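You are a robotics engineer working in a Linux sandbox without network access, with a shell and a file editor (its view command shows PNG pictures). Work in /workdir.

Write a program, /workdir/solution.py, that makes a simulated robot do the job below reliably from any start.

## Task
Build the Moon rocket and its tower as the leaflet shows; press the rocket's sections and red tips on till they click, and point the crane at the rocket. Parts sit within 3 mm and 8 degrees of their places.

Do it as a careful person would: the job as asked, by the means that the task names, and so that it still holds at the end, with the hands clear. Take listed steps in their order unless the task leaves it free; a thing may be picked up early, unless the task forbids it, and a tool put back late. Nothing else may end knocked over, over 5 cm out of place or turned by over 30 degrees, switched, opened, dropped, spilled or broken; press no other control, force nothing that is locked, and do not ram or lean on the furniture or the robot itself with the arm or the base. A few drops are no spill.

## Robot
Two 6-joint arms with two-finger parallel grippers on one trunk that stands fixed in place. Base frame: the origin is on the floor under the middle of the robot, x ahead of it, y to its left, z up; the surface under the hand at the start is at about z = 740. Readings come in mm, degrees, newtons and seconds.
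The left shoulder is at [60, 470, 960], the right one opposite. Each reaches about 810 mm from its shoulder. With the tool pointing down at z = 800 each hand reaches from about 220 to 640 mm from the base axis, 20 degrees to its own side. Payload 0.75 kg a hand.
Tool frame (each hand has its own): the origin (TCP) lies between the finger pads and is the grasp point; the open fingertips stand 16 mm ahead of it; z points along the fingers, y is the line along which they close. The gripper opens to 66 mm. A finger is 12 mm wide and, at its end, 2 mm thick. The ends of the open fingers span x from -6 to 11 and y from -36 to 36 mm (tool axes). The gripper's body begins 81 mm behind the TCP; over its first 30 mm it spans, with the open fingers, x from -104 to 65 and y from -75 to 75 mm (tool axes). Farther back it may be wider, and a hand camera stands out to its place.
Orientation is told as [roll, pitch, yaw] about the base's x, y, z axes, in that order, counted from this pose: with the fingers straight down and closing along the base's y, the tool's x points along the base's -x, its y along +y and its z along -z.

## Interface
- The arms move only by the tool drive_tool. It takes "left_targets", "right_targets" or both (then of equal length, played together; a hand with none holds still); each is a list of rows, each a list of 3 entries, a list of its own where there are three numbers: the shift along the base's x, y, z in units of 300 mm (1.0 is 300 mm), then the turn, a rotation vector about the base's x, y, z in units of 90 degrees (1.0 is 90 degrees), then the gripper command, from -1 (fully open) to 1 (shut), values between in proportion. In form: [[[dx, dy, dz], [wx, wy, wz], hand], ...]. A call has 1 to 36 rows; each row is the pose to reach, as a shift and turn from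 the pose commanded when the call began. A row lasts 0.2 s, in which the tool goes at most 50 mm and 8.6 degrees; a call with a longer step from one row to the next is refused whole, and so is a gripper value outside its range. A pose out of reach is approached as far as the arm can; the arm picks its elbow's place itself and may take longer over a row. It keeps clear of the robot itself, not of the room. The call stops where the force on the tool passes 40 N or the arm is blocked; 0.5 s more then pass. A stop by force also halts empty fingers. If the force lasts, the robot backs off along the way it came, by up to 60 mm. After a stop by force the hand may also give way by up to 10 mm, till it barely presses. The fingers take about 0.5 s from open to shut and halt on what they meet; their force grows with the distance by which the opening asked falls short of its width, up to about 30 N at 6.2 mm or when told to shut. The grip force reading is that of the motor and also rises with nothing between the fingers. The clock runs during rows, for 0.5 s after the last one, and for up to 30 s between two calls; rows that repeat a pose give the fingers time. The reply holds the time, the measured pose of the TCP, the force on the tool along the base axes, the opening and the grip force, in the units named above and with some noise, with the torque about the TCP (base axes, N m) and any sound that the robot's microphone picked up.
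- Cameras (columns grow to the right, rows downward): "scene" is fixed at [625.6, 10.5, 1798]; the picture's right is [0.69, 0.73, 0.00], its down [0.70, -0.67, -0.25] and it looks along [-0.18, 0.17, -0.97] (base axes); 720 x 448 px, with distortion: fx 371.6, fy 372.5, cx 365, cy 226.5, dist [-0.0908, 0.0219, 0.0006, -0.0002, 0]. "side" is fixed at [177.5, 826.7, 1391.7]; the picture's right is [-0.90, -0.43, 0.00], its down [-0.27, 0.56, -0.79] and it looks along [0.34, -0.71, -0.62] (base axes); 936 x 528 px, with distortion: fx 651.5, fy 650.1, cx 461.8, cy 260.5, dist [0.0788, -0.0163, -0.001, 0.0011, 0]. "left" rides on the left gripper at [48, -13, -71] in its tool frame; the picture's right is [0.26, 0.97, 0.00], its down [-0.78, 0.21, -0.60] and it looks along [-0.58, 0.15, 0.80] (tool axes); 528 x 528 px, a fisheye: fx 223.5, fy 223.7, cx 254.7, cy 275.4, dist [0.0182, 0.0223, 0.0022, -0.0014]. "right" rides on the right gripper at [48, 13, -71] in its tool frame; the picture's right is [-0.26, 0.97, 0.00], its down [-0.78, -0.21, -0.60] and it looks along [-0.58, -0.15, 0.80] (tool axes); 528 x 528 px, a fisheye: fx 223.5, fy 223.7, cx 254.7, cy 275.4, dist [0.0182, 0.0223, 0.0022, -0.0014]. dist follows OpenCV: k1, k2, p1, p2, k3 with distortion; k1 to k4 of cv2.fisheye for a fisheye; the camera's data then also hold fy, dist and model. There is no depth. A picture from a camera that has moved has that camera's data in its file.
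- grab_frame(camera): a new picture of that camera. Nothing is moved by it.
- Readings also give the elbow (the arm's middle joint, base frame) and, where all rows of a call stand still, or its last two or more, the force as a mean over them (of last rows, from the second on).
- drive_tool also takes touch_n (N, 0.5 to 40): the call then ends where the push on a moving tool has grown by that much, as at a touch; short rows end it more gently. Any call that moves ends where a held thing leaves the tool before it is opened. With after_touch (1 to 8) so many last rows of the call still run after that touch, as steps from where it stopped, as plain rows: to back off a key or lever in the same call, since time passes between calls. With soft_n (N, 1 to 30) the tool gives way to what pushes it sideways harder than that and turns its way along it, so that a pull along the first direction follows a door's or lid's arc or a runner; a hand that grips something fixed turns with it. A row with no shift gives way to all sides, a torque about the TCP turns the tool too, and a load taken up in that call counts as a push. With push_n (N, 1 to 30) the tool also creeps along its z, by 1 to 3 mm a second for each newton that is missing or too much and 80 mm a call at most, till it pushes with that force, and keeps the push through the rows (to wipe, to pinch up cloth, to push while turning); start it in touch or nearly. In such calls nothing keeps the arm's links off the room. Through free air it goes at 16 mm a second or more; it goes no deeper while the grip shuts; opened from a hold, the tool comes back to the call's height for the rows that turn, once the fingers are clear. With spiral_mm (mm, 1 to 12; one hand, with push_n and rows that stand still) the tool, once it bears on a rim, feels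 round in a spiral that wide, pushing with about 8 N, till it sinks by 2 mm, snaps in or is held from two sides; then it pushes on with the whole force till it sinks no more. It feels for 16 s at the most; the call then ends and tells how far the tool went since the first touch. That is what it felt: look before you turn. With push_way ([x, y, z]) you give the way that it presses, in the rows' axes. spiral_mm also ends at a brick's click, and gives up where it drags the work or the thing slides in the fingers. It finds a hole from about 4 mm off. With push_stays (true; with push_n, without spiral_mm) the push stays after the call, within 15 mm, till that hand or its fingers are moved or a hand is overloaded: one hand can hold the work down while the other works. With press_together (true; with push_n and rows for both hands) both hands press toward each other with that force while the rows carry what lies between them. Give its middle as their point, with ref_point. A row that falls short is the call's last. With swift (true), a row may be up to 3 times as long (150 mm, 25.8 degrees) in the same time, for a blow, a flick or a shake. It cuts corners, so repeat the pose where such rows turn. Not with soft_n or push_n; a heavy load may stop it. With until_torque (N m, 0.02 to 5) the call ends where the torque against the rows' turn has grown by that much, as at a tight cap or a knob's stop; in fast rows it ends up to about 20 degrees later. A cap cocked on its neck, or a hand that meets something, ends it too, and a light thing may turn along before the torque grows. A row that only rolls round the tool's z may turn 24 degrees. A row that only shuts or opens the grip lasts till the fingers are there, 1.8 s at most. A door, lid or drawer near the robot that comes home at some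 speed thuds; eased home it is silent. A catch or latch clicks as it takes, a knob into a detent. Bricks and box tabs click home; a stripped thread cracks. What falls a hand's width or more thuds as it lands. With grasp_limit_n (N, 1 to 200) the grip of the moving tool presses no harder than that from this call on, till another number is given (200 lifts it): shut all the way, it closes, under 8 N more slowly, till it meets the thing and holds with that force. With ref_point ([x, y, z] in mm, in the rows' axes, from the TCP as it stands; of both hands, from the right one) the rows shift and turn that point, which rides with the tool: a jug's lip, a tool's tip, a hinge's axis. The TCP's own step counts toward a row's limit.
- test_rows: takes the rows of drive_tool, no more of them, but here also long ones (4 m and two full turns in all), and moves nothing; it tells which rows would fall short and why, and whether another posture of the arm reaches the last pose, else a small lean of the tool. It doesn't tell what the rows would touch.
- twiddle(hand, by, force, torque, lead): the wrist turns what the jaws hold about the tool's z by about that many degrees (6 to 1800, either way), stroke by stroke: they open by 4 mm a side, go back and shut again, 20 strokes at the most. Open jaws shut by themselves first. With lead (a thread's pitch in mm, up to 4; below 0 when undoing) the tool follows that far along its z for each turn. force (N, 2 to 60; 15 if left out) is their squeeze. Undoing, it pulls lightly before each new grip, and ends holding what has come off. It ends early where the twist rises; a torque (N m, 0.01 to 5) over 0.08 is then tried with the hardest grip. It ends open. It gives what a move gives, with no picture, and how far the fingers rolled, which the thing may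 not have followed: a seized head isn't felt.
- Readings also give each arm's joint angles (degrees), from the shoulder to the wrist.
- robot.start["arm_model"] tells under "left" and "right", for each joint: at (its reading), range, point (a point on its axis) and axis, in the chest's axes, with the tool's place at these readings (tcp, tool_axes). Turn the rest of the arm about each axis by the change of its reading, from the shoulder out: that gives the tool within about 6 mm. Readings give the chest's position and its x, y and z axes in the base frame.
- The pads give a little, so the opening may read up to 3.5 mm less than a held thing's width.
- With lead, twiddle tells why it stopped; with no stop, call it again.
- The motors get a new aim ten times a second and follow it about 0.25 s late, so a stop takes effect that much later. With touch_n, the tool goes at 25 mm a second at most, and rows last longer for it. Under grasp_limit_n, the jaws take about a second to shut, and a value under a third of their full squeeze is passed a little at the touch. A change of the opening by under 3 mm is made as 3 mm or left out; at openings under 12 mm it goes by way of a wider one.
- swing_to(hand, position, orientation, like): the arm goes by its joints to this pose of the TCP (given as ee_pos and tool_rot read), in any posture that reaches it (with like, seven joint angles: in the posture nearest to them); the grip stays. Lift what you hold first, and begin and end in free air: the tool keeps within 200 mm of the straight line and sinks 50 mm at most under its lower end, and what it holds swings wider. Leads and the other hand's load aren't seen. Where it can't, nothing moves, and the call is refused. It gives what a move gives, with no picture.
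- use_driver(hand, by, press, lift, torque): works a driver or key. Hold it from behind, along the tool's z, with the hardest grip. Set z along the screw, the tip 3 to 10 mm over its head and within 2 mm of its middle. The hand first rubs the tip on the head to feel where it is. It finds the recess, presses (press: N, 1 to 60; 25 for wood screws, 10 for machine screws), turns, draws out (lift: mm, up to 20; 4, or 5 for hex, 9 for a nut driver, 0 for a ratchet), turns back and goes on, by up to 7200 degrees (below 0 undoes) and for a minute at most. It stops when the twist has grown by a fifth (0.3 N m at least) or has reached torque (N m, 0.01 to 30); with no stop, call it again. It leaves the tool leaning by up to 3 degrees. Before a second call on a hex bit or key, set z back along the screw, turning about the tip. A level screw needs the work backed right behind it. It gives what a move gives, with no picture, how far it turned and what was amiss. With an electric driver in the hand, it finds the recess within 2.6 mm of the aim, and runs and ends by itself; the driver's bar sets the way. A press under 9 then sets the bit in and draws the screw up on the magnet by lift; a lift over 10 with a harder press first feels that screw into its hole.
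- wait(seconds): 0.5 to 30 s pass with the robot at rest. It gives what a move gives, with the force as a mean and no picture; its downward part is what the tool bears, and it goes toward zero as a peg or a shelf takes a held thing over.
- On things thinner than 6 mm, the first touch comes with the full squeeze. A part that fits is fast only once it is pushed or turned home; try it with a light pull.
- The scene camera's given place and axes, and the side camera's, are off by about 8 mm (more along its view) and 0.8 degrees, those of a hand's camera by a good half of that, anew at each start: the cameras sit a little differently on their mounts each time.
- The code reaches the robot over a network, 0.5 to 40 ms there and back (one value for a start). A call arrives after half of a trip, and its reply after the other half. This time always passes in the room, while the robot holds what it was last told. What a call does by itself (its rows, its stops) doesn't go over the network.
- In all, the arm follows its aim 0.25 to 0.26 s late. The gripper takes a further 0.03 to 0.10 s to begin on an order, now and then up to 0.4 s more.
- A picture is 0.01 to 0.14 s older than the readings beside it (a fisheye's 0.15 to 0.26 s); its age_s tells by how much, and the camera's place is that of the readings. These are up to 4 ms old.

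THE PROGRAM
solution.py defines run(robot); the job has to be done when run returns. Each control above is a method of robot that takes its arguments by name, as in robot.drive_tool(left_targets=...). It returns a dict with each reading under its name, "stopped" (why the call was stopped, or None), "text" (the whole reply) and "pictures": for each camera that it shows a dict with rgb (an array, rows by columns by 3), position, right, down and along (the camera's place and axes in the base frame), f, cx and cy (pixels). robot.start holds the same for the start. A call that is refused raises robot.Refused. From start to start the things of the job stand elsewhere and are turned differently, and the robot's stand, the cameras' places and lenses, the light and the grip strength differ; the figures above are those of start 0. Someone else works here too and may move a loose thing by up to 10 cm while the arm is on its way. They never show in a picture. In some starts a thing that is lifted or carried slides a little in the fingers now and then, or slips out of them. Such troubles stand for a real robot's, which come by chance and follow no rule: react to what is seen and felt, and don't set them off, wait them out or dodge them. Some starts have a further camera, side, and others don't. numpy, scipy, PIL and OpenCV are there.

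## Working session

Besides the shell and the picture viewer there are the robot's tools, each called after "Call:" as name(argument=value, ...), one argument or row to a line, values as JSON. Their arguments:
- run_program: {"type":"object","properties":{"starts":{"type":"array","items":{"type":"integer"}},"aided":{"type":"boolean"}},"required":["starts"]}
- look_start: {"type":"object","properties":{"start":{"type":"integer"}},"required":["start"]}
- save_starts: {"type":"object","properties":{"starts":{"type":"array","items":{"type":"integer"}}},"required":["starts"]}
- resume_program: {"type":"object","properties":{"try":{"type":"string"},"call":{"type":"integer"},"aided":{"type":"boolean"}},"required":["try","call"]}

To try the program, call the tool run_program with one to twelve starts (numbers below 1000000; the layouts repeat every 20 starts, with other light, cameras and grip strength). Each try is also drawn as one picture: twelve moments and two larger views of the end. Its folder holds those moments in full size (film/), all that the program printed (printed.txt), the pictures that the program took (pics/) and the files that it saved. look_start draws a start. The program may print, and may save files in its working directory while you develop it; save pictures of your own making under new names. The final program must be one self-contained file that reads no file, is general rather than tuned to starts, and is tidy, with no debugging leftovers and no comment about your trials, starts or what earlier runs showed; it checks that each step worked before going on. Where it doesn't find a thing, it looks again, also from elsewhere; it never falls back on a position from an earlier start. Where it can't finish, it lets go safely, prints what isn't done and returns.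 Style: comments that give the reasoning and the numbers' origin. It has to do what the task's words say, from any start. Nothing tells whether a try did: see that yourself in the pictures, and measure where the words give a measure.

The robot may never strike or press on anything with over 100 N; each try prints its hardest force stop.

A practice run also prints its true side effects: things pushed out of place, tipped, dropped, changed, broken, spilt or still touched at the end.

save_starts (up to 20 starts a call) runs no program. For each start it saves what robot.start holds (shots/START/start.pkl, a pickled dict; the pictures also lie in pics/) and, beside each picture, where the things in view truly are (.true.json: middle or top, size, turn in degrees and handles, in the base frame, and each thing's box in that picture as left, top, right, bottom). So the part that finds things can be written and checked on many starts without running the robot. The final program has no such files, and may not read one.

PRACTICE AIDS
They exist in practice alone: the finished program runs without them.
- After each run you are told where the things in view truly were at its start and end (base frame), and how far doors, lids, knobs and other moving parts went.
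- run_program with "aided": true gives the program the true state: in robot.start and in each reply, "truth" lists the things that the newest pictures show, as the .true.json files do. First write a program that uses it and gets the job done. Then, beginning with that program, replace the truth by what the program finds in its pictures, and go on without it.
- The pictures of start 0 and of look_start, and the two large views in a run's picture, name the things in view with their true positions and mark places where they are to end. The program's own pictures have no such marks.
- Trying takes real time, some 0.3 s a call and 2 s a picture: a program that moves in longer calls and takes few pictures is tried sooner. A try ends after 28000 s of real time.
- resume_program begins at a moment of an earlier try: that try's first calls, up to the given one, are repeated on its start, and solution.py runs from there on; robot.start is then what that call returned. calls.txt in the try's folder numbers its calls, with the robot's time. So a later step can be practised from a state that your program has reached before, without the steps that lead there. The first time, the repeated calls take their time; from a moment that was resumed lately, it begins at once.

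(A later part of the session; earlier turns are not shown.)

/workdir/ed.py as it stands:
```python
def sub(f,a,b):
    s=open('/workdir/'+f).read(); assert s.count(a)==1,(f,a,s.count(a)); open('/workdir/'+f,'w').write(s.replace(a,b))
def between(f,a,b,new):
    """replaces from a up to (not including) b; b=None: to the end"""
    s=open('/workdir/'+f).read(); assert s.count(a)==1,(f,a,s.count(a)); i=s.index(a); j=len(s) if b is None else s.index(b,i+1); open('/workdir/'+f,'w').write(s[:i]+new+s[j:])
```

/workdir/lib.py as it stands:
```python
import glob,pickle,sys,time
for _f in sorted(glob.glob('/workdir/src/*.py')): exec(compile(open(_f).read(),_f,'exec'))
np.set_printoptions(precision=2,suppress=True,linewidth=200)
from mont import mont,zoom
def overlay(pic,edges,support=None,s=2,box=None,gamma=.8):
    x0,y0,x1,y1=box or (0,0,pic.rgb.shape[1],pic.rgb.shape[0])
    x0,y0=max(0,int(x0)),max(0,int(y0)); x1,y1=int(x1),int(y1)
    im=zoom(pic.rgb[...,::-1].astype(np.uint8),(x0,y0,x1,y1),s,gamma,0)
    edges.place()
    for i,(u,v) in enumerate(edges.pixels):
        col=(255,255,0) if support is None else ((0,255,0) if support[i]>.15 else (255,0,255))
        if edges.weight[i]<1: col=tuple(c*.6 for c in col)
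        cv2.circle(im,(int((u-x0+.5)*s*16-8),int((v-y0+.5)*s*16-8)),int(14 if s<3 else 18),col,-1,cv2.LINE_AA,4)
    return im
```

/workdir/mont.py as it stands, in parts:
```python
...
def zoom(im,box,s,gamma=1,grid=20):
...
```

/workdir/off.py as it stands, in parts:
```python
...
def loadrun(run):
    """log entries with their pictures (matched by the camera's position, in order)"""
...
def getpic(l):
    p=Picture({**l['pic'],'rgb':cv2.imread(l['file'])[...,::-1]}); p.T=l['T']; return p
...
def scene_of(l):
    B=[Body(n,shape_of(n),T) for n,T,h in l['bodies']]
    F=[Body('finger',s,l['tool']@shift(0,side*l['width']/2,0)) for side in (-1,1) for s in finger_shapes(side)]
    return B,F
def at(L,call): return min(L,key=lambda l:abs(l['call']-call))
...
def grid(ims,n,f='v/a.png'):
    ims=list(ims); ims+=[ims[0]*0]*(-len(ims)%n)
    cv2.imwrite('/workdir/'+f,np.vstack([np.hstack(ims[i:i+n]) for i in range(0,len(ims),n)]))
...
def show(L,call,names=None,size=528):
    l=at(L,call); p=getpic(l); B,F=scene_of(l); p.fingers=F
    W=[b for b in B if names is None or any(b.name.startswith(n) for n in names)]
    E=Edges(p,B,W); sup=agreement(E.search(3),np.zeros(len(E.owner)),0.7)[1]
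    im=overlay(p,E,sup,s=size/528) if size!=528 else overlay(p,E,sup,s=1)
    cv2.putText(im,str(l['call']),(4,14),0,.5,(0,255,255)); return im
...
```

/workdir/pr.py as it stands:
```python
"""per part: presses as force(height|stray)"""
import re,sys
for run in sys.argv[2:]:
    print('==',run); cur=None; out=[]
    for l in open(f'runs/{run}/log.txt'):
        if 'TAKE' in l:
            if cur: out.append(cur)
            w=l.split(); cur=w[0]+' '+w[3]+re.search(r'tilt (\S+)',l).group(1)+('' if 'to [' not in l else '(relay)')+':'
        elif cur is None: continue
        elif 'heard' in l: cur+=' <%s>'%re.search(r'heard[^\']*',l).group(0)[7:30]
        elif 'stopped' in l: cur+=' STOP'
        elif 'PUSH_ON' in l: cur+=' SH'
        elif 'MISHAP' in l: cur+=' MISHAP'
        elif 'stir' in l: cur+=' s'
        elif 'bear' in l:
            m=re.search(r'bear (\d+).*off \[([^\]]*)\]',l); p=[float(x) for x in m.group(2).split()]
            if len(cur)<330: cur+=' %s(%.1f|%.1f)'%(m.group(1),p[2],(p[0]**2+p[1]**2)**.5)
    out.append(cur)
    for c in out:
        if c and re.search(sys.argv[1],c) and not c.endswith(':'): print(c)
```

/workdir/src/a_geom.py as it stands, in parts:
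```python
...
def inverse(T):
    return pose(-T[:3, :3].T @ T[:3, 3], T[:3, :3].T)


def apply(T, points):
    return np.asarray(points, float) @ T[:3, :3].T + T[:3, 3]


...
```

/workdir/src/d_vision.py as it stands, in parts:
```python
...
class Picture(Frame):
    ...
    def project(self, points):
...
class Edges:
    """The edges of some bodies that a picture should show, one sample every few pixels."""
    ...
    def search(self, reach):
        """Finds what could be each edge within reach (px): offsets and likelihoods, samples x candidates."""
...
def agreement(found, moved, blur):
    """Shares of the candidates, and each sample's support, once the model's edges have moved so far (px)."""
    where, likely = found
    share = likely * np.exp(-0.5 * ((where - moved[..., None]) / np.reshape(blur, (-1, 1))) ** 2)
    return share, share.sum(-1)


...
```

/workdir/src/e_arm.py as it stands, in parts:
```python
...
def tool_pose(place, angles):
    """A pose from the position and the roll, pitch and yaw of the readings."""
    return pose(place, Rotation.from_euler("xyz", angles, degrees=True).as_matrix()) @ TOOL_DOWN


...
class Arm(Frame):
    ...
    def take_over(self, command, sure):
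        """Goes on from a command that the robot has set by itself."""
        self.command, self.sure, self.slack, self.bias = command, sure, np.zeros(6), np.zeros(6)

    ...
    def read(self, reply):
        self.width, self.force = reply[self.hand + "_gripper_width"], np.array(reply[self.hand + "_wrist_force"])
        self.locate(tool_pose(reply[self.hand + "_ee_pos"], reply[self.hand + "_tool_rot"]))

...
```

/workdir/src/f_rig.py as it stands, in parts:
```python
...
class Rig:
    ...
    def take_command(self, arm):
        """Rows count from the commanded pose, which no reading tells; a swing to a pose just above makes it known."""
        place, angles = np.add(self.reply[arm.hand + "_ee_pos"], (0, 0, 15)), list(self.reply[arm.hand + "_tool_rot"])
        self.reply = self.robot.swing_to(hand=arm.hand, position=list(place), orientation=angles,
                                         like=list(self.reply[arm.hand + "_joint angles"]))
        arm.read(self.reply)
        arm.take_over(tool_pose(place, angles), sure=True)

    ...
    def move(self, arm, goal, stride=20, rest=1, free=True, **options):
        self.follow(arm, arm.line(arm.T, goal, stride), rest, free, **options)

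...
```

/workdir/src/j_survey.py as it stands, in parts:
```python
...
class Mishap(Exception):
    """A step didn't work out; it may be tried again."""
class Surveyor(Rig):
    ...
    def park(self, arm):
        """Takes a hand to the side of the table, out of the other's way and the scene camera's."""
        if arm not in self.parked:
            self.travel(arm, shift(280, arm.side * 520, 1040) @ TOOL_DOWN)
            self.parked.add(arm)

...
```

```bash
cd /workdir && python - <<'E'
from ed import *
between('src/j_survey.py','''        if self.reply["stopped"]:
            raise Mishap("the arm was stopped''','    def park(','''        if self.cut_short:
            raise Mishap("the arm was stopped on its way")
        # No friction is as large as 2.5 degrees, so the robot must then have changed its command by itself.
        if not arm.sure or abs(arm.q - path[-1]).max() > np.radians(2.5):
            self.take_command(arm)
            self.move(arm, goal, 8, rest=2)

''')
between('src/f_rig.py','        self.reply = self.robot.swing_to(','    def add_landmarks','''        with contextlib.suppress(self.robot.Refused):  # the guess at the command is good to some mm, so it will do
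            self.reply = self.robot.swing_to(hand=arm.hand, position=list(place), orientation=angles,
                                             like=list(self.reply[arm.hand + "_joint angles"]))
            arm.read(self.reply)
            arm.take_over(tool_pose(place, angles), sure=True)

''')
E
awk '$1>=393 && $1<=428 || $1>=486 && $1<=523' runs/028_start26/log.txt | grep -v "bear\|  move" | cut -c1-230
```

```text
 393   747   look g 0.78/127 b 0.99/69 p 0.79/242 arm [-0.3 -0.3 -0.4] | tip 1.00/86 [ 1.  -0.1 -2.2  0.2 -1.5  0. ]  
 393   747 TAKE ring [ 348. -154.  744.] lean 0 left tilt 34 grip [ 0.  0. 14.] to black ring
 394   753  travel left [ 347. -152.  816.] [-0.2 -2.4 15.5] q [-65.  57.  48.  -1.  39.  -3.] bias [-0.1  0.8 -0.4  0.7  0.4 -0.6]
 395   753   look b 0.88/241 arm [ 0.2 -0.1 -1.7] | ring 0.15/188 [3.  1.4 0.  0.  0.  0. ]  
 395       MISHAP the ring isn't where it was
 395   753  SEARCH
 399   767  travel left [ 280.  520. 1040.] [1.  0.5 0.3] q [ 13. -25. 118.  -1.  85.  12.] bias [-0.  -0.1  0.1 -0.   0.   0. ]
 400   772  travel right [ 301. -205.  950.] [-0.2 -1.1  0.5] q [ 48.  -3. 115.  -2.  56.  -3.] bias [0.1 0.  0.1 0.1 0.  0. ]
 401   772   look b 0.74/184 p 0.62/89 arm [-2.7 -5.2  1. ]  
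 402   776  travel right [ 301. -205.  925.] [1.4 0.4 0.6] q [ 52.   2. 115. -10.  56.  45.] bias [ 0.2  0.3 -0.1  0.1  0.   0.1]
 403   776   look b 0.94/177 p 0.60/141 arm [1.2 2.3 0.4]  
 404   782  travel right [ 301. -205.  925.] [ 0.3 -0.5 -0.2] q [ 44.   1. 116.   6.  55. -51.] bias [ 0.2  0.2 -0.   0.  -0.1  0.2]
 405   782   look g 0.98/74 b 0.84/280 p 0.57/164 arm [0.1 0.1 0.9]  
 406   786  travel right [ 301. -205.  905.] [ 1.8 -1.5 -0.6] q [ 48.  13. 104.  -2.  72.  -4.] bias [ 0.3  0.2 -0.1  0.  -0.   0.3]
 407   786   look b 0.75/186 p 0.59/118 arm [-0.4 -3.   1.6]  
 407   786  ALIGN [0. 0. 0.] [-0.9 -1.5  0. ]
 407   786 TAKE ring [ 366. -179.  744.] lean 0 right tilt 43 grip [ 0.  0. 14.] to black ring
 409   798  travel right [ 366. -176.  816.] [0.1 1.4 0.5] q [ 58.  47.  76. -31.  89. 140.] bias [ 0.2  0.3 -0.2  0.1 -0.   0.1]
 410   798   look b 0.92/97 arm [-0.1  0.   0.5] | ring 0.92/207 [ 0.1 -0.9  0.   0.   0.   0. ]  
 412   800   look b 0.97/78 arm [-0.  0. -0.] | ring 0.91/224 [ 0.2 -0.4  0.   0.   0.  -0. ]  
 414   802   look b 0.52/96 arm [ 0.1  0.3 -0.4] | ring 0.86/216 [ 0.1 -0.3  0.   0.   0.   0. ]  
 416   805   grip 0 -> 48.6 22.0 [0.1 0.  0.1]
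 418   807   look b 0.93/56 arm [ 0. -0. -0.] | ring 0.84/218 [ 0.5 -0.  -0.3  0.1 -0.1 -0.1]  
 418   807  MOUNT
 420   818  travel right [461.  90. 930.] [-1.3 -0.2 -0.1] q [55. 46. 54.  1. 36. -8.] bias [ 0.1  0.4 -0.5  0.1  0.3  0.2]
 421   818     missed pad 0.33/150
 421   818   look g 0.82/118 MOVED[-1.1 -2.1 -0.2] p 0.35/150 arm [0.  0.5 0.8] | ring 0.36/197 [ 1.8  0.2  3.5 -0.   5.8  0. ] | first 0.44/280 [0.2 0.1 0.3 0.  0.  0. ] part [-1.6  0.8 30.5 -5.3  3.5 -0.5] 
 421   818   look g 0.82/118 p 0.36/149 arm [ 0.  0. -0.] | ring 0.43/169 [ 1.8  0.2  3.5 -0.   5.8  0. ] | first 0.42/281 [-0.1  0.1  0.3  0.   0.   0. ] part [-1.4  0.8 30.2 -5.2  3.5 -0.5] 
 421       MISHAP the ring has shifted in the fingers
 421   818  PUT_AWAY
 421   818  SET_DOWN
 422   826  travel right [440. -37. 785.] [ 0.6 -1.9  0.5] q [  35.   57.   62.   46.   65. -111.] bias [ 0.2  0.4 -0.5 -0.   0.1  0.2]
 423   826   look b 0.95/81 p 0.42/163 arm [-0.3 -0.6 -1.8] | ring 0.61/216 [ 0.7 -0.2 -1.3  0.  -0.1 -0.1]  
 426   831   grip 66.0 -> 65.9 0.0 [-0.4 -0.3 -1. ]
 428   834   look g 0.99/15 b 0.97/64 MOVED[ 0.6  2.  -0. ] p 0.37/289 arm [0.3 2.  0.1] | ring 0.74/222 [-0.1 -0.4  0.   0.   0.   0. ]  
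 486   926  CONFIRM
 487   926   look g 0.97/70 b 1.00/63 p 0.95/244 arm [-0.  -0.4  0. ] | ring 0.91/243 [ 0.1 -0.1 -0.8 -0.2 -0.2 -0. ]  
 488   934  travel left [ 280.  520. 1040.] [ 1.1 -0.6 -1.2] q [ 13. -25. 118.  -1.  85.  11.] bias [ 0.1 -0.1  0.1 -0.1  0.1  0.1]
 488   934 TAKE second [ 527. -150.  744.] lean 0 right tilt 49 grip [ 0.  0. 34.] to second stage
 490   943  travel right [ 525. -149.  856.] [ 0.4 -0.6  0.8] q [ 51.  47.  69. -56.  68. 104.] bias [0.2 0.1 0.  0.1 0.  0.3]
 491   943   look b 0.85/97 arm [-0.  -1.8 -0.5] | second 0.87/349 [ 0.4 -2.1  0.   0.   0.   0. ]  
 493   945   look b 0.85/75 arm [-0.2 -0.2  0.1] | second 0.88/370 [ 0.1 -0.1  0.   0.   0.   0. ]  
 495   948   look b 0.66/95 arm [-0.4  0.3  0.2] | second 0.94/282 [ 0.1 -0.2  0.   0.   0.  -0. ]  
 497   951   grip 0 -> 48.6 21.5 [-0.6 -1.  -1.6]
 499   953   look b 0.88/83 arm [-0.1 -0.  -0.2] | second 0.87/290 [-0.4 -0.4 -0.4  0.2  0.5 -0.3]  
 499   953  MOUNT
 500   960  travel right [459.  89. 965.] [-0.1  0.5  0.4] q [ 59.  42.  58. -24.  33.  26.] bias [ 0.2  0.2 -0.1 -0.3 -0.1  0.5]
 501   960     missed pad 0.33/81
 501   960     missed pad 0.35/81
 501   960   look g 0.88/105 arm [-0.  -0.9  1.5] | second 0.84/284 [-0.3  0.1  1.3 -0.2 -0.3  0.3] | ring 0.89/174 [ 0.1 -0.1 -0.1  0.   0.  -0. ] part [-0.7 -0.6 35.1 -0.   0.4 -0.1] LOST ['pad']
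 501   960   look g 0.88/105 arm [-0.  -0.9  1.5] | second 0.84/284 [-0.3  0.1  1.3 -0.2 -0.3  0.3] | ring 0.89/174 [ 0.1 -0.1 -0.1  0.   0.  -0. ] part [-0.7 -0.6 35.1 -0.   0.4 -0.1] LOST ['pad']
 501       MISHAP the pad has been moved
 501   960  PUT_AWAY
 501   960  SET_DOWN
 503   970  travel right [441. -37. 804.] [ 0.8 -1.3 -1.9] q [  34.   57.   62.   52.   68. -114.] bias [ 0.2  0.2 -0.2 -0.2 -0.1  0.3]
 504   970   look g 0.89/12 b 0.97/63 arm [-0.8 -0.1 -1.1] | second 0.86/289 [ 0.6  0.  -1.3  0.2 -0.5 -0.3]  LOST ['pad']
 514   984   grip 66.0 -> 65.9 0.0 [1.1 0.5 1.1]
 516   987   look g 0.89/44 arm [ 0.8  1.1 -0.4] | second 0.78/368 [-1.7 -0.6  0.   0.   0.  -0. ]  LOST ['pad']
 518   996  travel right [ 280. -520. 1040.] [ 2.7 -1.6  1.8] q [-13. -25. 117.  -2.  86. -17.] bias [ 0.2 -0.1  0.2 -0.1 -0.1  0.3]
 519  1002  travel left [ 374.  136. 1000.] [-1.1 -0.   0.3] q [-47.  14.  84.  -1.  71.  -1.] bias [ 0.1  0.  -0.1 -0.1  0.2  0. ]
 520  1002   look g 0.87/136 b 0.97/70 arm [ 0.4  0.2 -0.3]  LOST ['pad']
 521  1006  travel left [374. 136. 970.] [0.5 1.4 0.5] q [-44.  16.  86.  -8.  70.  44.] bias [ 0.   0.1 -0.2 -0.1  0.2 -0. ]
 522  1006   look g 0.93/115 b 0.96/104 arm [0.1 0.1 0.2]  LOST ['pad']
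 523  1011  travel left [374. 136. 970.] [ 0.3 -0.1  0.3] q [-49.  16.  86.   6.  69. -46.] bias [-0.   0.1 -0.  -0.   0.1  0. ]
```

```bash
cd /workdir && export OMP_NUM_THREADS=1; python - <<'E'
from off import *
L=loadrun('028_start26')
grid([show(L,c) for c in (421,501)],2)
E
```

```text
(no output)
```

View /workdir/v/a.png

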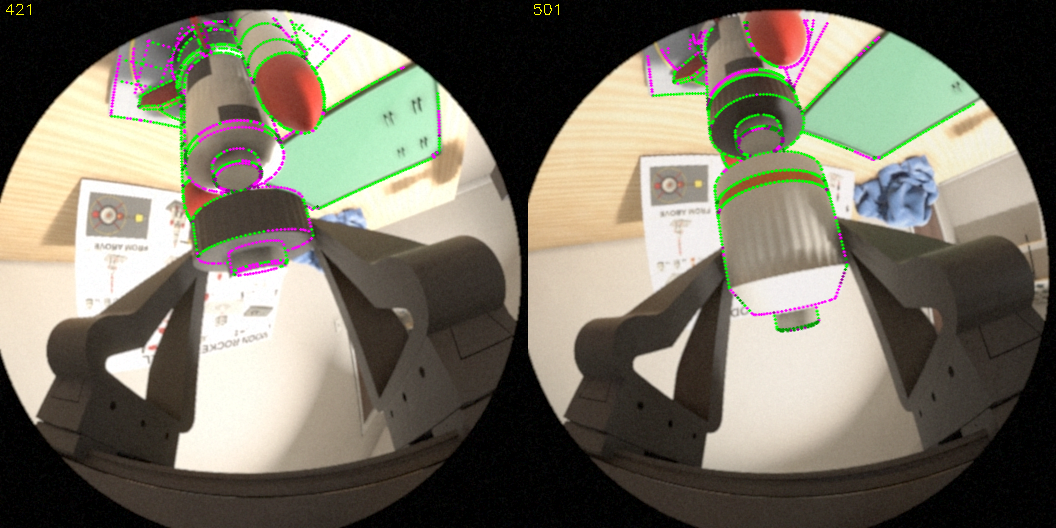

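```bash
cd /workdir && export OMP_NUM_THREADS=1; python - <<'E'
from off import *
L=loadrun('028_start26')
l=at(L,421); p=getpic(l); B,F=scene_of(l); p.fingers=F
l0=at(L,418); B0,_=scene_of(l0); r0=[b for b in B0 if b.name=='ring'][0]; r=[b for b in B if b.name=='ring'][0]
r.T=l['tool']@inverse(l0['tool'])@r0.T
E=Edges(p,B,[b for b in B if b.name in('ring','first')]); sup=agreement(E.search(3),np.zeros(len(E.owner)),0.7)[1]
bx=(170,110,330,290)
grid([zoom(p.rgb[...,::-1].astype(np.uint8),bx,3,1.6,0),overlay(p,E,sup,3,bx,1.6)],2)
print(p.rgb[60,330],p.rgb[100,115],p.rgb[160,275],p.rgb[250,220])
E
```

```text
[253. 254. 229.] [244. 241. 238.] [255. 255. 255.] [126. 118. 110.]
```

View /workdir/v/a.png

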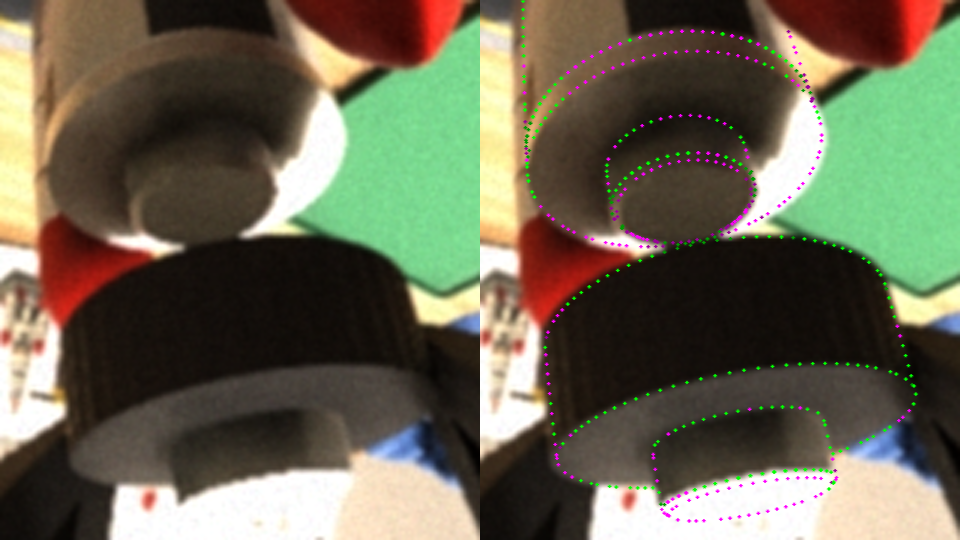

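```bash
cd /workdir && awk '$1>=556 && $1<=667' runs/028_start26/log.txt | grep -v "bear\|  move" | cut -c1-250 | sed 's/  */ /g' | head -34
```

```text
 556 1065 travel left [ 280. 520. 1040.] [ 0.7 0.8 -0.8] q [ 13. -25. 118. -1. 85. 11.] bias [-0. -0. -0. -0. 0. -0.1]
 556 1065 TAKE third [ 435. -143. 744.] lean 0 right tilt 49 grip [ 0. 0. 21.] to third stage
 558 1074 travel right [ 434. -140. 838.] [ 0.7 -1.1 2.8] q [ 58. 50. 67. -46. 86. 122.] bias [ 0.2 0.2 -0.1 -0. 0. 0.1]
 559 1074 look b 0.85/174 arm [ 0.3 -0.4 -0.1] | third 0.94/219 [ 1.1 -0.8 0. 0. 0. 0. ] 
 561 1076 look b 0.91/184 arm [ 0.1 -0.1 0.2] | third 0.94/228 [ 0.3 -0.5 0. 0. 0. 0. ] 
 564 1080 look b 0.63/156 arm [-0.4 0.6 0.1] | third 0.90/150 [ 0.4 -0.7 0. 0. 0. -0. ] 
 567 1084 grip 0 -> 33.8 22.0 [ 0.7 -0.4 -0. ]
 569 1086 look b 0.81/171 arm [ 0. 0. -0.1] | third 0.89/150 [-0.6 -0.2 -0.1 0.2 -1.8 -0.2] 
 569 1086 MOUNT
 571 1096 travel right [ 461. 90. 1009.] [ 0.8 -0.5 -1.8] q [54. 42. 49. 2. 42. -8.] bias [ 0.1 0.1 -0.1 0. -0.1 0.2]
 572 1096 look g 0.96/107 p 0.57/62 arm [1. 0.2 0.3] | third 0.74/154 [-0.1 -0.3 0.7 -0.1 0.7 0.1] | second 0.77/320 [0.3 0.3 0.1 0. 0. 0. ] part [ 1.7 -1.6 31.8 -1.3 0.8 -0.3] 
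 574 1098 look g 0.94/106 p 0.71/58 arm [-0.2 -0. 0.2] | third 0.78/143 [ 0.1 -0.1 0. -0. 0.2 0. ] | second 0.84/261 [0. 0. 0.2 0. 0. 0. ] part [-0. -2.4 12.5 -0.2 0.4 -0.2] 
 585 1111 look g 0.96/111 p 0.70/54 arm [ 0.1 -0.2 0.1] | third 0.84/140 [-0.1 0. 0.3 -0.2 -0.2 0.2] | second 0.83/263 [-0.2 -0.1 0.2 0. 0. -0. ] part [-1. -1.1 13.3 -0.1 0.2 0.1] 
 595 1128 stir 1 part [-0.4 -1.2 8. -0.6 0.2 0. ] F [3.9 5.9 3.1]
 603 1142 stir 1.8 part [-0.1 -1.2 7.8 -0.9 0.2 0.1] F [2.1 3. 2.4]
 610 1150 look g 0.97/110 p 0.64/56 arm [ 0.2 0. -0.3] | third 0.88/145 [-0. 0.2 0.1 -0.2 -1.9 0.3] | second 0.83/314 [-0. 0.1 0.2 0. 0. 0. ] part [-0.8 -0.2 19.6 1.5 -0.9 0.1] 
 619 1166 stir 1.2 part [ 0.1 -0.6 7.4 -0.2 -0. -0. ] F [4.5 6.7 4.5]
 623 1175 stir 2.2 part [-1.6 -2.5 1. -1.1 0.6 0. ] F [4.8 5.6 2. ]
 638 1195 grip 51.0 -> 51.6 0.0 [-0.1 0.6 0.6]
 638 1195 PUSH_ON_SHOULDER
 640 1198 look g 0.98/113 p 0.69/71 arm [-0.1 -0.3 0.5] | third 0.72/196 [ 0.6 -0. 0.5 0. 0. -0. ] 
 642 !! ['stopped in row 3 (right hand): the held thing left the tool; the commanded pose is now the measured one']
 642 1202 grip 12.5 -> 12.4 32.4 [-0.9 0.6 0.2]
 661 !! ['heard: snap, pop']
 662 !! ['heard: snap']
 666 1234 grip 51.0 -> 51.3 0.0 [0.3 0.2 4. ]
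 667 1235 CONFIRM
```

```bash
cd /workdir && export OMP_NUM_THREADS=1; awk '$1>=575 && $1<=584 || $1>=623 && $1<=637 || $1>=657 && $1<=665' runs/028_start26/log.txt | cut -c1-150 | sed 's/  */ /g'; python - <<'E'
from off import *
L=loadrun('028_start26'); ims=[]
for c in (574,610):
    l=at(L,c); p=getpic(l); B,F=scene_of(l); p.fingers=F
    W=[b for b in B if b.name in('third','second')]; E=Edges(p,B,W); sup=agreement(E.search(3),np.zeros(len(E.owner)),0.7)[1]
    u,v=p.project(apply([b for b in W if b.name=='third'][0].T,(0,0,-3))); bx=(int(u)-60,int(v)-60,int(u)+60,int(v)+60)
    ims+=[overlay(p,E,sup,4,bx,1.)]
grid(ims,2)
E
```

```text
 575 1099 move [ 1.7 -0.2 1.8] part [ 1.8 -0.1 14.2 0.3 -0.1 -0.2] F [-1.9 -4.4 -0.8]
 576 1100 move [ 0.3 -0.6 -1.1] part [ 0.3 -0.7 11.2 -0.1 -0. -0.1] F [3.3 4.1 0.6]
 577 1102 move [-0.4 0.3 5.9] part [-0.4 0.3 8.7 0.1 -0.1 0.3] F [1. 0.6 3. ]
 578 1103 bear 4 trim [0. 0.] off [-0.9 -0.1 8.7 0. -0.1 0.4] F [0.9 1.6 4.1] w 33.5
 579 1105 bear 4 trim [0.7 0.1] off [-1.5 -0.8 9. -0.3 0.2 0.5] F [-2.7 -1.8 3.2] w 33.5
 580 1106 bear 4 trim [1.9 0.7] off [-1.5 -1. 9.1 -0.3 0.2 0.5] F [-2.8 -2.7 1.5] w 33.5
 581 1107 bear 8 trim [3.1 1.5] off [-0.2 -1.3 9. -0.7 0.2 0.2] F [-3.9 -5.2 4.8] w 33.5
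 582 1109 bear 8 trim [3.3 2.6] off [ 0.5 -0.4 8.8 -0.6 0.1 0.2] F [-4. -5.2 4.6] w 33.5
 583 1110 bear 0 trim [0. 0.] off [ 0.5 0.4 8.9 0. -0. 0.3] F [4.6 7.1 0.8] w 33.5
 584 1111 move [-0.3 -0.5 -1. ] part [-0.4 -0.7 13.8 -0.5 0. 0.1] F [-0.1 -1.8 -3.2]
 623 1175 stir 2.2 part [-1.6 -2.5 1. -1.1 0.6 0. ] F [4.8 5.6 2. ]
 624 1176 bear 4 trim [0. 0.] off [-0.2 -0.5 0.8 -0.3 0.2 0.1] F [3.5 6.9 4.5] w 33.8
 625 1178 bear 8 trim [0.2 0.4] off [-0.4 -1.2 -0.8 -0.3 0.3 0.1] F [3.6 5.3 7.9] w 33.8
 626 1179 bear 8 trim [0.5 1.4] off [-0.3 -1.4 -0.9 -0.3 0.3 0. ] F [-0.1 -0.3 6.2] w 33.8
 627 1180 bear 8 trim [0.7 2.5] off [-0.3 -1.6 -0.8 -0.3 0.4 0. ] F [-3.4 -3. 4.7] w 33.8
 628 1182 bear 12 trim [1. 3.5] off [ 0.6 -0.9 -1.2 -0.6 0.3 0.1] F [-1.9 -2.9 9.7] w 33.8
 629 1183 bear 12 trim [0.5 3.5] off [ 1.1 -0.4 -1.3 -0.7 0.1 0.1] F [-1.9 -3.7 8.4] w 33.8
 630 1184 bear 12 trim [-0.3 3.5] off [ 1.3 -0.4 -1.4 -0.7 0.1 0.1] F [ 1.9 3.5 10.1] w 33.8
 631 1186 bear 16 trim [-1.4 3.5] off [ 0.6 -0.7 -1.8 -0.5 -0. 0.1] F [ 4.2 6. 15. ] w 33.8
 632 1187 bear 16 trim [-1.9 3.5] off [ 0.4 -0.8 -2. -0.5 -0. 0.1] F [ 4.4 5.8 14.5] w 33.8
 633 1188 bear 16 trim [-2.2 3.5] off [ 0.3 -0.8 -2.2 -0.5 -0. 0.1] F [ 2.9 4.4 14.5] w 33.8
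 634 1190 bear 20 trim [-2.5 3.5] off [-1.2 -2.4 -8.7 -1.2 0.6 -0. ] F [ 4.4 5.7 16.7] w 33.5
 635 1191 bear 12 trim [-0.9 2.1] off [-1.4 -2.1 -8.7 -0.7 0.4 -0.1] F [ 2.8 2.8 10.3] w 33.5
 636 1193 bear 4 trim [0.1 1.2] off [-1.4 -2.2 -8.5 -0.6 0.3 -0.1] F [-2.8 -5.5 1. ] w 33.5
 637 1194 bear 0 trim [0. 0.] off [-1.6 -1. -7.4 -0.3 0.3 -0. ] F [-2.4 -1.3 -0.5] w 33.5
 657 1222 bear 20 trim [1.5 3.5] off [-0.7 -1.6 -0.4 -0.8 0.7 0.1] F [-1.6 -2.7 10. ] w 12.4
 658 1223 bear 24 trim [2. 3.5] off [-0.1 -1.4 -0.8 -0.8 0.5 0. ] F [ 2.7 3.3 15.3] w 12.4
 659 1224 bear 24 trim [2.1 3.5] off [-0.1 -1.5 -1.1 -0.9 0.5 0. ] F [ 1.1 1.8 16.4] w 12.4
 660 1226 bear 24 trim [2.1 3.5] off [ 0. -1.5 -1.3 -1. 0.5 -0. ] F [ 2.6 3.5 17. ] w 12.4
 661 !! ['heard: snap, pop']
 661 1227 bear 28 trim [2.1 3.5] off [-0.8 -2.3 -2.5 -0.9 0.8 -0.1] F [ 4.7 6.9 20.4] w 12.4
 662 !! ['heard: snap']
 662 1228 bear 20 trim [2. 2.5] off [-0.8 -2.4 -3. -0.9 0.8 -0.2] F [-1. -2.4 11. ] w 12.4
 663 1230 bear 12 trim [1.5 2.1] off [ 0. -1.4 -3.1 -0.5 0.5 -0.2] F [1.2 1.6 5.2] w 12.4
 664 1231 bear 4 trim [0.5 1.1] off [-0.4 -1. -2.6 -0.4 0.4 -0. ] F [ 0. -0.6 -2.9] w 12.4
 665 1232 bear 0 trim [0. 0.] off [ 0.7 0.6 -0. 0.2 -0.1 -0.1] F [ 0.2 2.7 -4.2] w 12.4
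```

View /workdir/v/a.png

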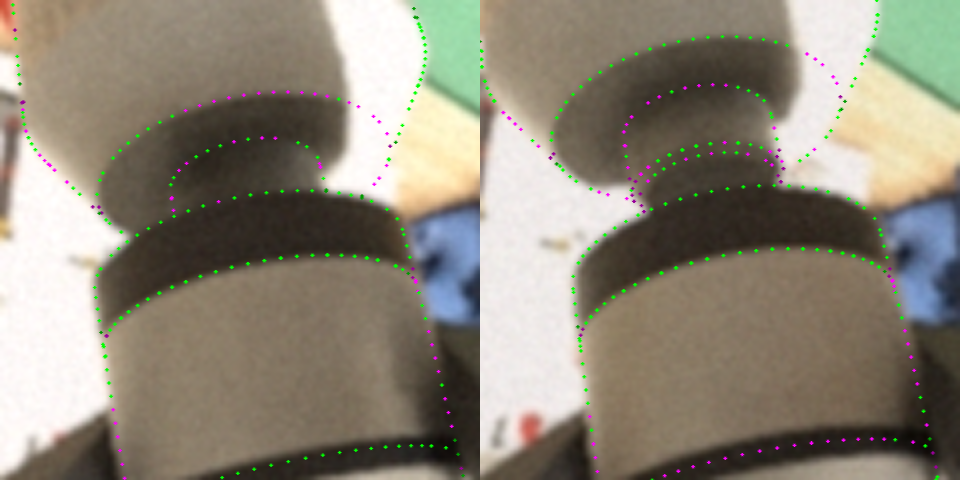

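```bash
cd /workdir && awk '$1>=544 && $1<=596' runs/028_start43/log.txt | grep -v "  move" | cut -c1-230 | sed 's/  */ /g' | grep -v "travel.*1040\|look b" | head -48
```

```text
 544 955 MOUNT
 546 964 travel right [ 403. -143. 885.] [-0.1 1.3 1.6] q [ 44. 28. 85. -2. 66. 133.] bias [-0.1 -0. 0. 0. -0. -0. ]
 554 972 bear 4 trim [0. 0.] off [-0.9 1. 2.8 0.3 -0.3 0.1] F [0.4 1. 0.9] w 25.8
 555 974 bear 4 trim [ 0.8 -0.8] off [-0.9 1.1 2.8 0.3 -0.3 0.1] F [0.2 2. 0.1] w 25.8
 556 975 bear 4 trim [ 1.5 -1.7] off [-0.9 1. 2.7 0.3 -0.3 0.1] F [-1.3 -1.1 0. ] w 25.8
 557 976 bear 8 trim [ 2.3 -2.4] off [-1.1 0.9 1.5 0.3 0.1 0.2] F [0.1 1.5 2.2] w 25.8
 558 978 bear 0 trim [0. 0.] off [-1. 0.9 1.9 0.2 0.1 0.1] F [-1.9 -0.2 -2.2] w 25.8
 559 979 grip 42.4 -> 42.0 0.0 [0.1 0. 0.1]
 560 982 CONFIRM
 561 MISHAP the lower tower section isn't home
 561 982 TAKE tower [ 484. -328. 744.] lean 0 right tilt 0 grip [ 0. 0. 80.] to lower tower section
 562 989 travel right [ 486. -328. 903.] [0.5 0.3 2.6] q [19. 22. 90. -1. 66. 18.] bias [-0.1 0.1 -0. 0. 0. -0.1]
 568 996 grip 0 -> 26.0 26.0 [-0.3 -0.2 -0.9]
 570 998 MOUNT
 570 MISHAP there is no room on the way
 570 998 PUT_AWAY
 570 998 SET_DOWN
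 571 1004 travel right [ 485. -329. 855.] [-1.2 0. -0.6] q [19. 26. 94. -2. 58. 19.] bias [-0. 0.2 -0.4 0. 0.1 -0. ]
 575 1009 grip 42.4 -> 42.0 0.0 [-0.1 -0. -1.4]
 577 1012 TAKE tower [ 483. -328. 744.] lean 0 right tilt 0 grip [ 0. 0. 80.] to lower tower section
 578 1015 travel right [ 485. -328. 903.] [-0.3 -0.2 0.8] q [19. 22. 90. -1. 66. 18.] bias [-0. 0.2 -0.4 0. 0. -0. ]
 586 1023 grip 0 -> 25.8 25.6 [ 0.1 0. -0.1]
 588 1025 MOUNT
 588 MISHAP there is no room on the way
 588 1025 PUT_AWAY
 588 1025 SET_DOWN
 589 1032 travel right [ 486. -328. 855.] [-0.1 0.2 -0.3] q [19. 26. 94. -1. 58. 19.] bias [-0. 0.1 -0.3 0. 0.1 0. ]
 593 1036 grip 42.4 -> 42.0 0.2 [-1.6 0.3 -2.3]
 595 1039 TAKE tower [ 403. -142. 765.] lean 1 right tilt -12 grip [ 0. 0. 80.] to lower tower section
 596 1046 travel right [ 402. -144. 924.] [-0.6 2. -1.3] q [ 41. 21. 89. 8. 61. 126.] bias [-0.1 -0. -0.1 0.1 0.2 0.1]
```

```bash
cd /workdir && python pr.py "fin|escape|capsule|tip" 028_start27 | cut -c1-300; grep -B3 "MISHAP" runs/028_start27/log.txt | cut -c1-200 | sed 's/  */ /g' | head -24; grep -h "grip 0" runs/012_start5/log.txt | awk '{print $6,$7}' | tr '\n' ';'
```

```text
== 028_start27
208 fin0: 4(32.4|1.1) 4(32.3|1.2) 4(32.0|1.1) 8(26.9|1.6) 0(23.7|0.5) MISHAP
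234 fin0: 4(37.1|0.2) 8(36.9|0.3) 0(37.3|0.6) 4(35.7|0.7) 8(32.1|2.0) 8(27.0|2.1) 0(23.3|0.7) 4(2.6|0.8) 4(2.6|0.8) 4(2.5|0.8) 8(2.4|0.8) 0(2.7|1.3)
416 tip90: 4(1.8|0.4) 8(1.7|0.2) 12(1.4|0.3) 16(1.2|0.1) 20(0.3|0.0) 24(-3.4|0.1) 16(-3.2|0.5) 8(-3.0|0.4) 0(-2.0|0.8) SH 4(0.1|0.4) 8(-0.4|0.3) 12(-0.6|0.3) 16(-0.9|0.4) 20(-1.0|0.4) <snap> 24(-2.3|0.7) 16(-2.2|0.6) 8(-2.0|0.3) 0(-0.5|0.2)
477 tip0: 4(4.7|0.5) 8(2.0|1.6) 0(2.0|1.3) 4(1.5|0.5) 8(1.0|0.7) 12(-0.1|0.7) <snap> 16(-1.4|0.8) 8(-1.4|1.0) 0(-1.2|0.5)
598 capsule24: 4(1.3|0.9) 4(1.4|0.6) 8(1.2|1.0) 8(1.2|1.0) 8(1.2|1.0) 12(1.2|0.3) 16(1.1|0.4) 20(0.6|0.9) <snap> 20(-0.3|0.4) 12(-0.3|0.2) 4(-0.2|0.3) 0(-0.2|0.3)
631 escape-34: 4(7.8|1.6) 4(7.8|1.6) 4(7.9|0.8) 8(2.2|1.0) 0(2.1|1.6) 4(1.7|0.7) 4(1.7|0.7) 8(1.9|1.1) 8(1.9|1.3) 8(1.9|1.3) 12(1.4|1.7) 12(1.3|1.5) 12(1.3|1.4) <snap> 16(-2.0|1.9) 8(-1.8|1.0) 0(-1.6|1.4) MISHAP
668 escape34: MISHAP MISHAP MISHAP MISHAP MISHAP MISHAP MISHAP
 233 570 move [-0.7 -0.5 -1. ] F [ 0.8 0.3 -2.7]
 233 570 CONFIRM
 234 570 look g 1.00/41 b 0.85/114 p 0.86/326 arm [-0.2 -0.2 0.2] | fin 0.80/90 [ 0.4 0.3 5.7 0.3 -1.1 0. ] 
 234 MISHAP the fin isn't home
--
 667 1298 move [ 0.7 -1. -1.5] F [-2.7 -3.2 -2.2]
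 667 1298 CONFIRM
 668 1298 look g 0.84/78 b 0.94/32 p 0.96/131 arm [ 0.8 -0.7 1.8] | escape 0.86/41 [ 0.2 -0.2 5.4 0.1 0.5 0. ] 
 668 MISHAP the escape tower isn't home
--
 672 1309 look g 0.83/137 b 0.89/28 p 0.97/171 arm [-0.5 -0.1 0. ] | escape 0.63/99 [ 0.6 -1. 0. -0. 0. -0.2] 
 673 1312 move [0.2 0.6 0.4] F [0.2 0.7 1.9]
 674 1312 look g 0.84/135 b 0.93/30 p 0.96/170 arm [-0. 0. -0.4] | escape 0.28/91 [-0.5 -1. 0. 0. 0. 0. ] 
 674 MISHAP the escape isn't where it was
--
 701 1381 look g 0.68/113 p 0.79/305 arm [-1.3 -0.9 0.6] 
 701 1381 ALIGN [0. 0. 0.] [0. 0. 0.]
 FIND escape 0.56 [452. -10. 770.] yaw -170 lean 95 views 3 cpu 0.7
 701 MISHAP the escape can't be brought to its place by either hand
--
 792 1631 look g 0.96/100 arm [ 0.3 -0.6 -0.3] 
 792 1631 ALIGN [0. 0. 0.] [0. 0. 0.]
 FIND escape 0.16 [246. 501. 748.] yaw -77 lean 95 views 3 cpu 1.0
 792 MISHAP the escape is nowhere to be seen
58.8 32.9;3.0 33.2;48.5 33.5;24.4 33.5;24.4 33.3;24.4 32.9;24.8 33.0;18.1 32.6;
```

```bash
cd /workdir; wc -l src/*; cat build.py; cat ed.py; ls runs | tail -20
```

```text
   122 src/a_geom.py
   183 src/b_solids.py
   105 src/c_models.py
   237 src/d_vision.py
   195 src/e_arm.py
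   142 src/f_rig.py
   276 src/g_plan.py
   171 src/h_find.py
    31 src/i_steps.py
   263 src/j_survey.py
   348 src/k_build.py
  2073 total
"""build.py [extra.py ...] : concatenates src/*.py (+ extras) into solution.py"""
import sys,glob
files=sorted(glob.glob('/workdir/src/*.py'))+sys.argv[1:]
open('/workdir/solution.py','w').write('\n\n\n'.join(open(f).read().strip('\n') for f in files)+'\n')
def sub(f,a,b):
    s=open('/workdir/'+f).read(); assert s.count(a)==1,(f,a,s.count(a)); open('/workdir/'+f,'w').write(s.replace(a,b))
def between(f,a,b,new):
    """replaces from a up to (not including) b; b=None: to the end"""
    s=open('/workdir/'+f).read(); assert s.count(a)==1,(f,a,s.count(a)); i=s.index(a); j=len(s) if b is None else s.index(b,i+1); open('/workdir/'+f,'w').write(s[:i]+new+s[j:])
016_start23
016_start25
017_start22
018_start22
019_start22
020_start22
021_start22
022_start22
023_start22
024_start22
025_start22
026_start22
027_start22
028_start26
028_start27
028_start43
028_start45
029_start5
030_start5
031_start5
```

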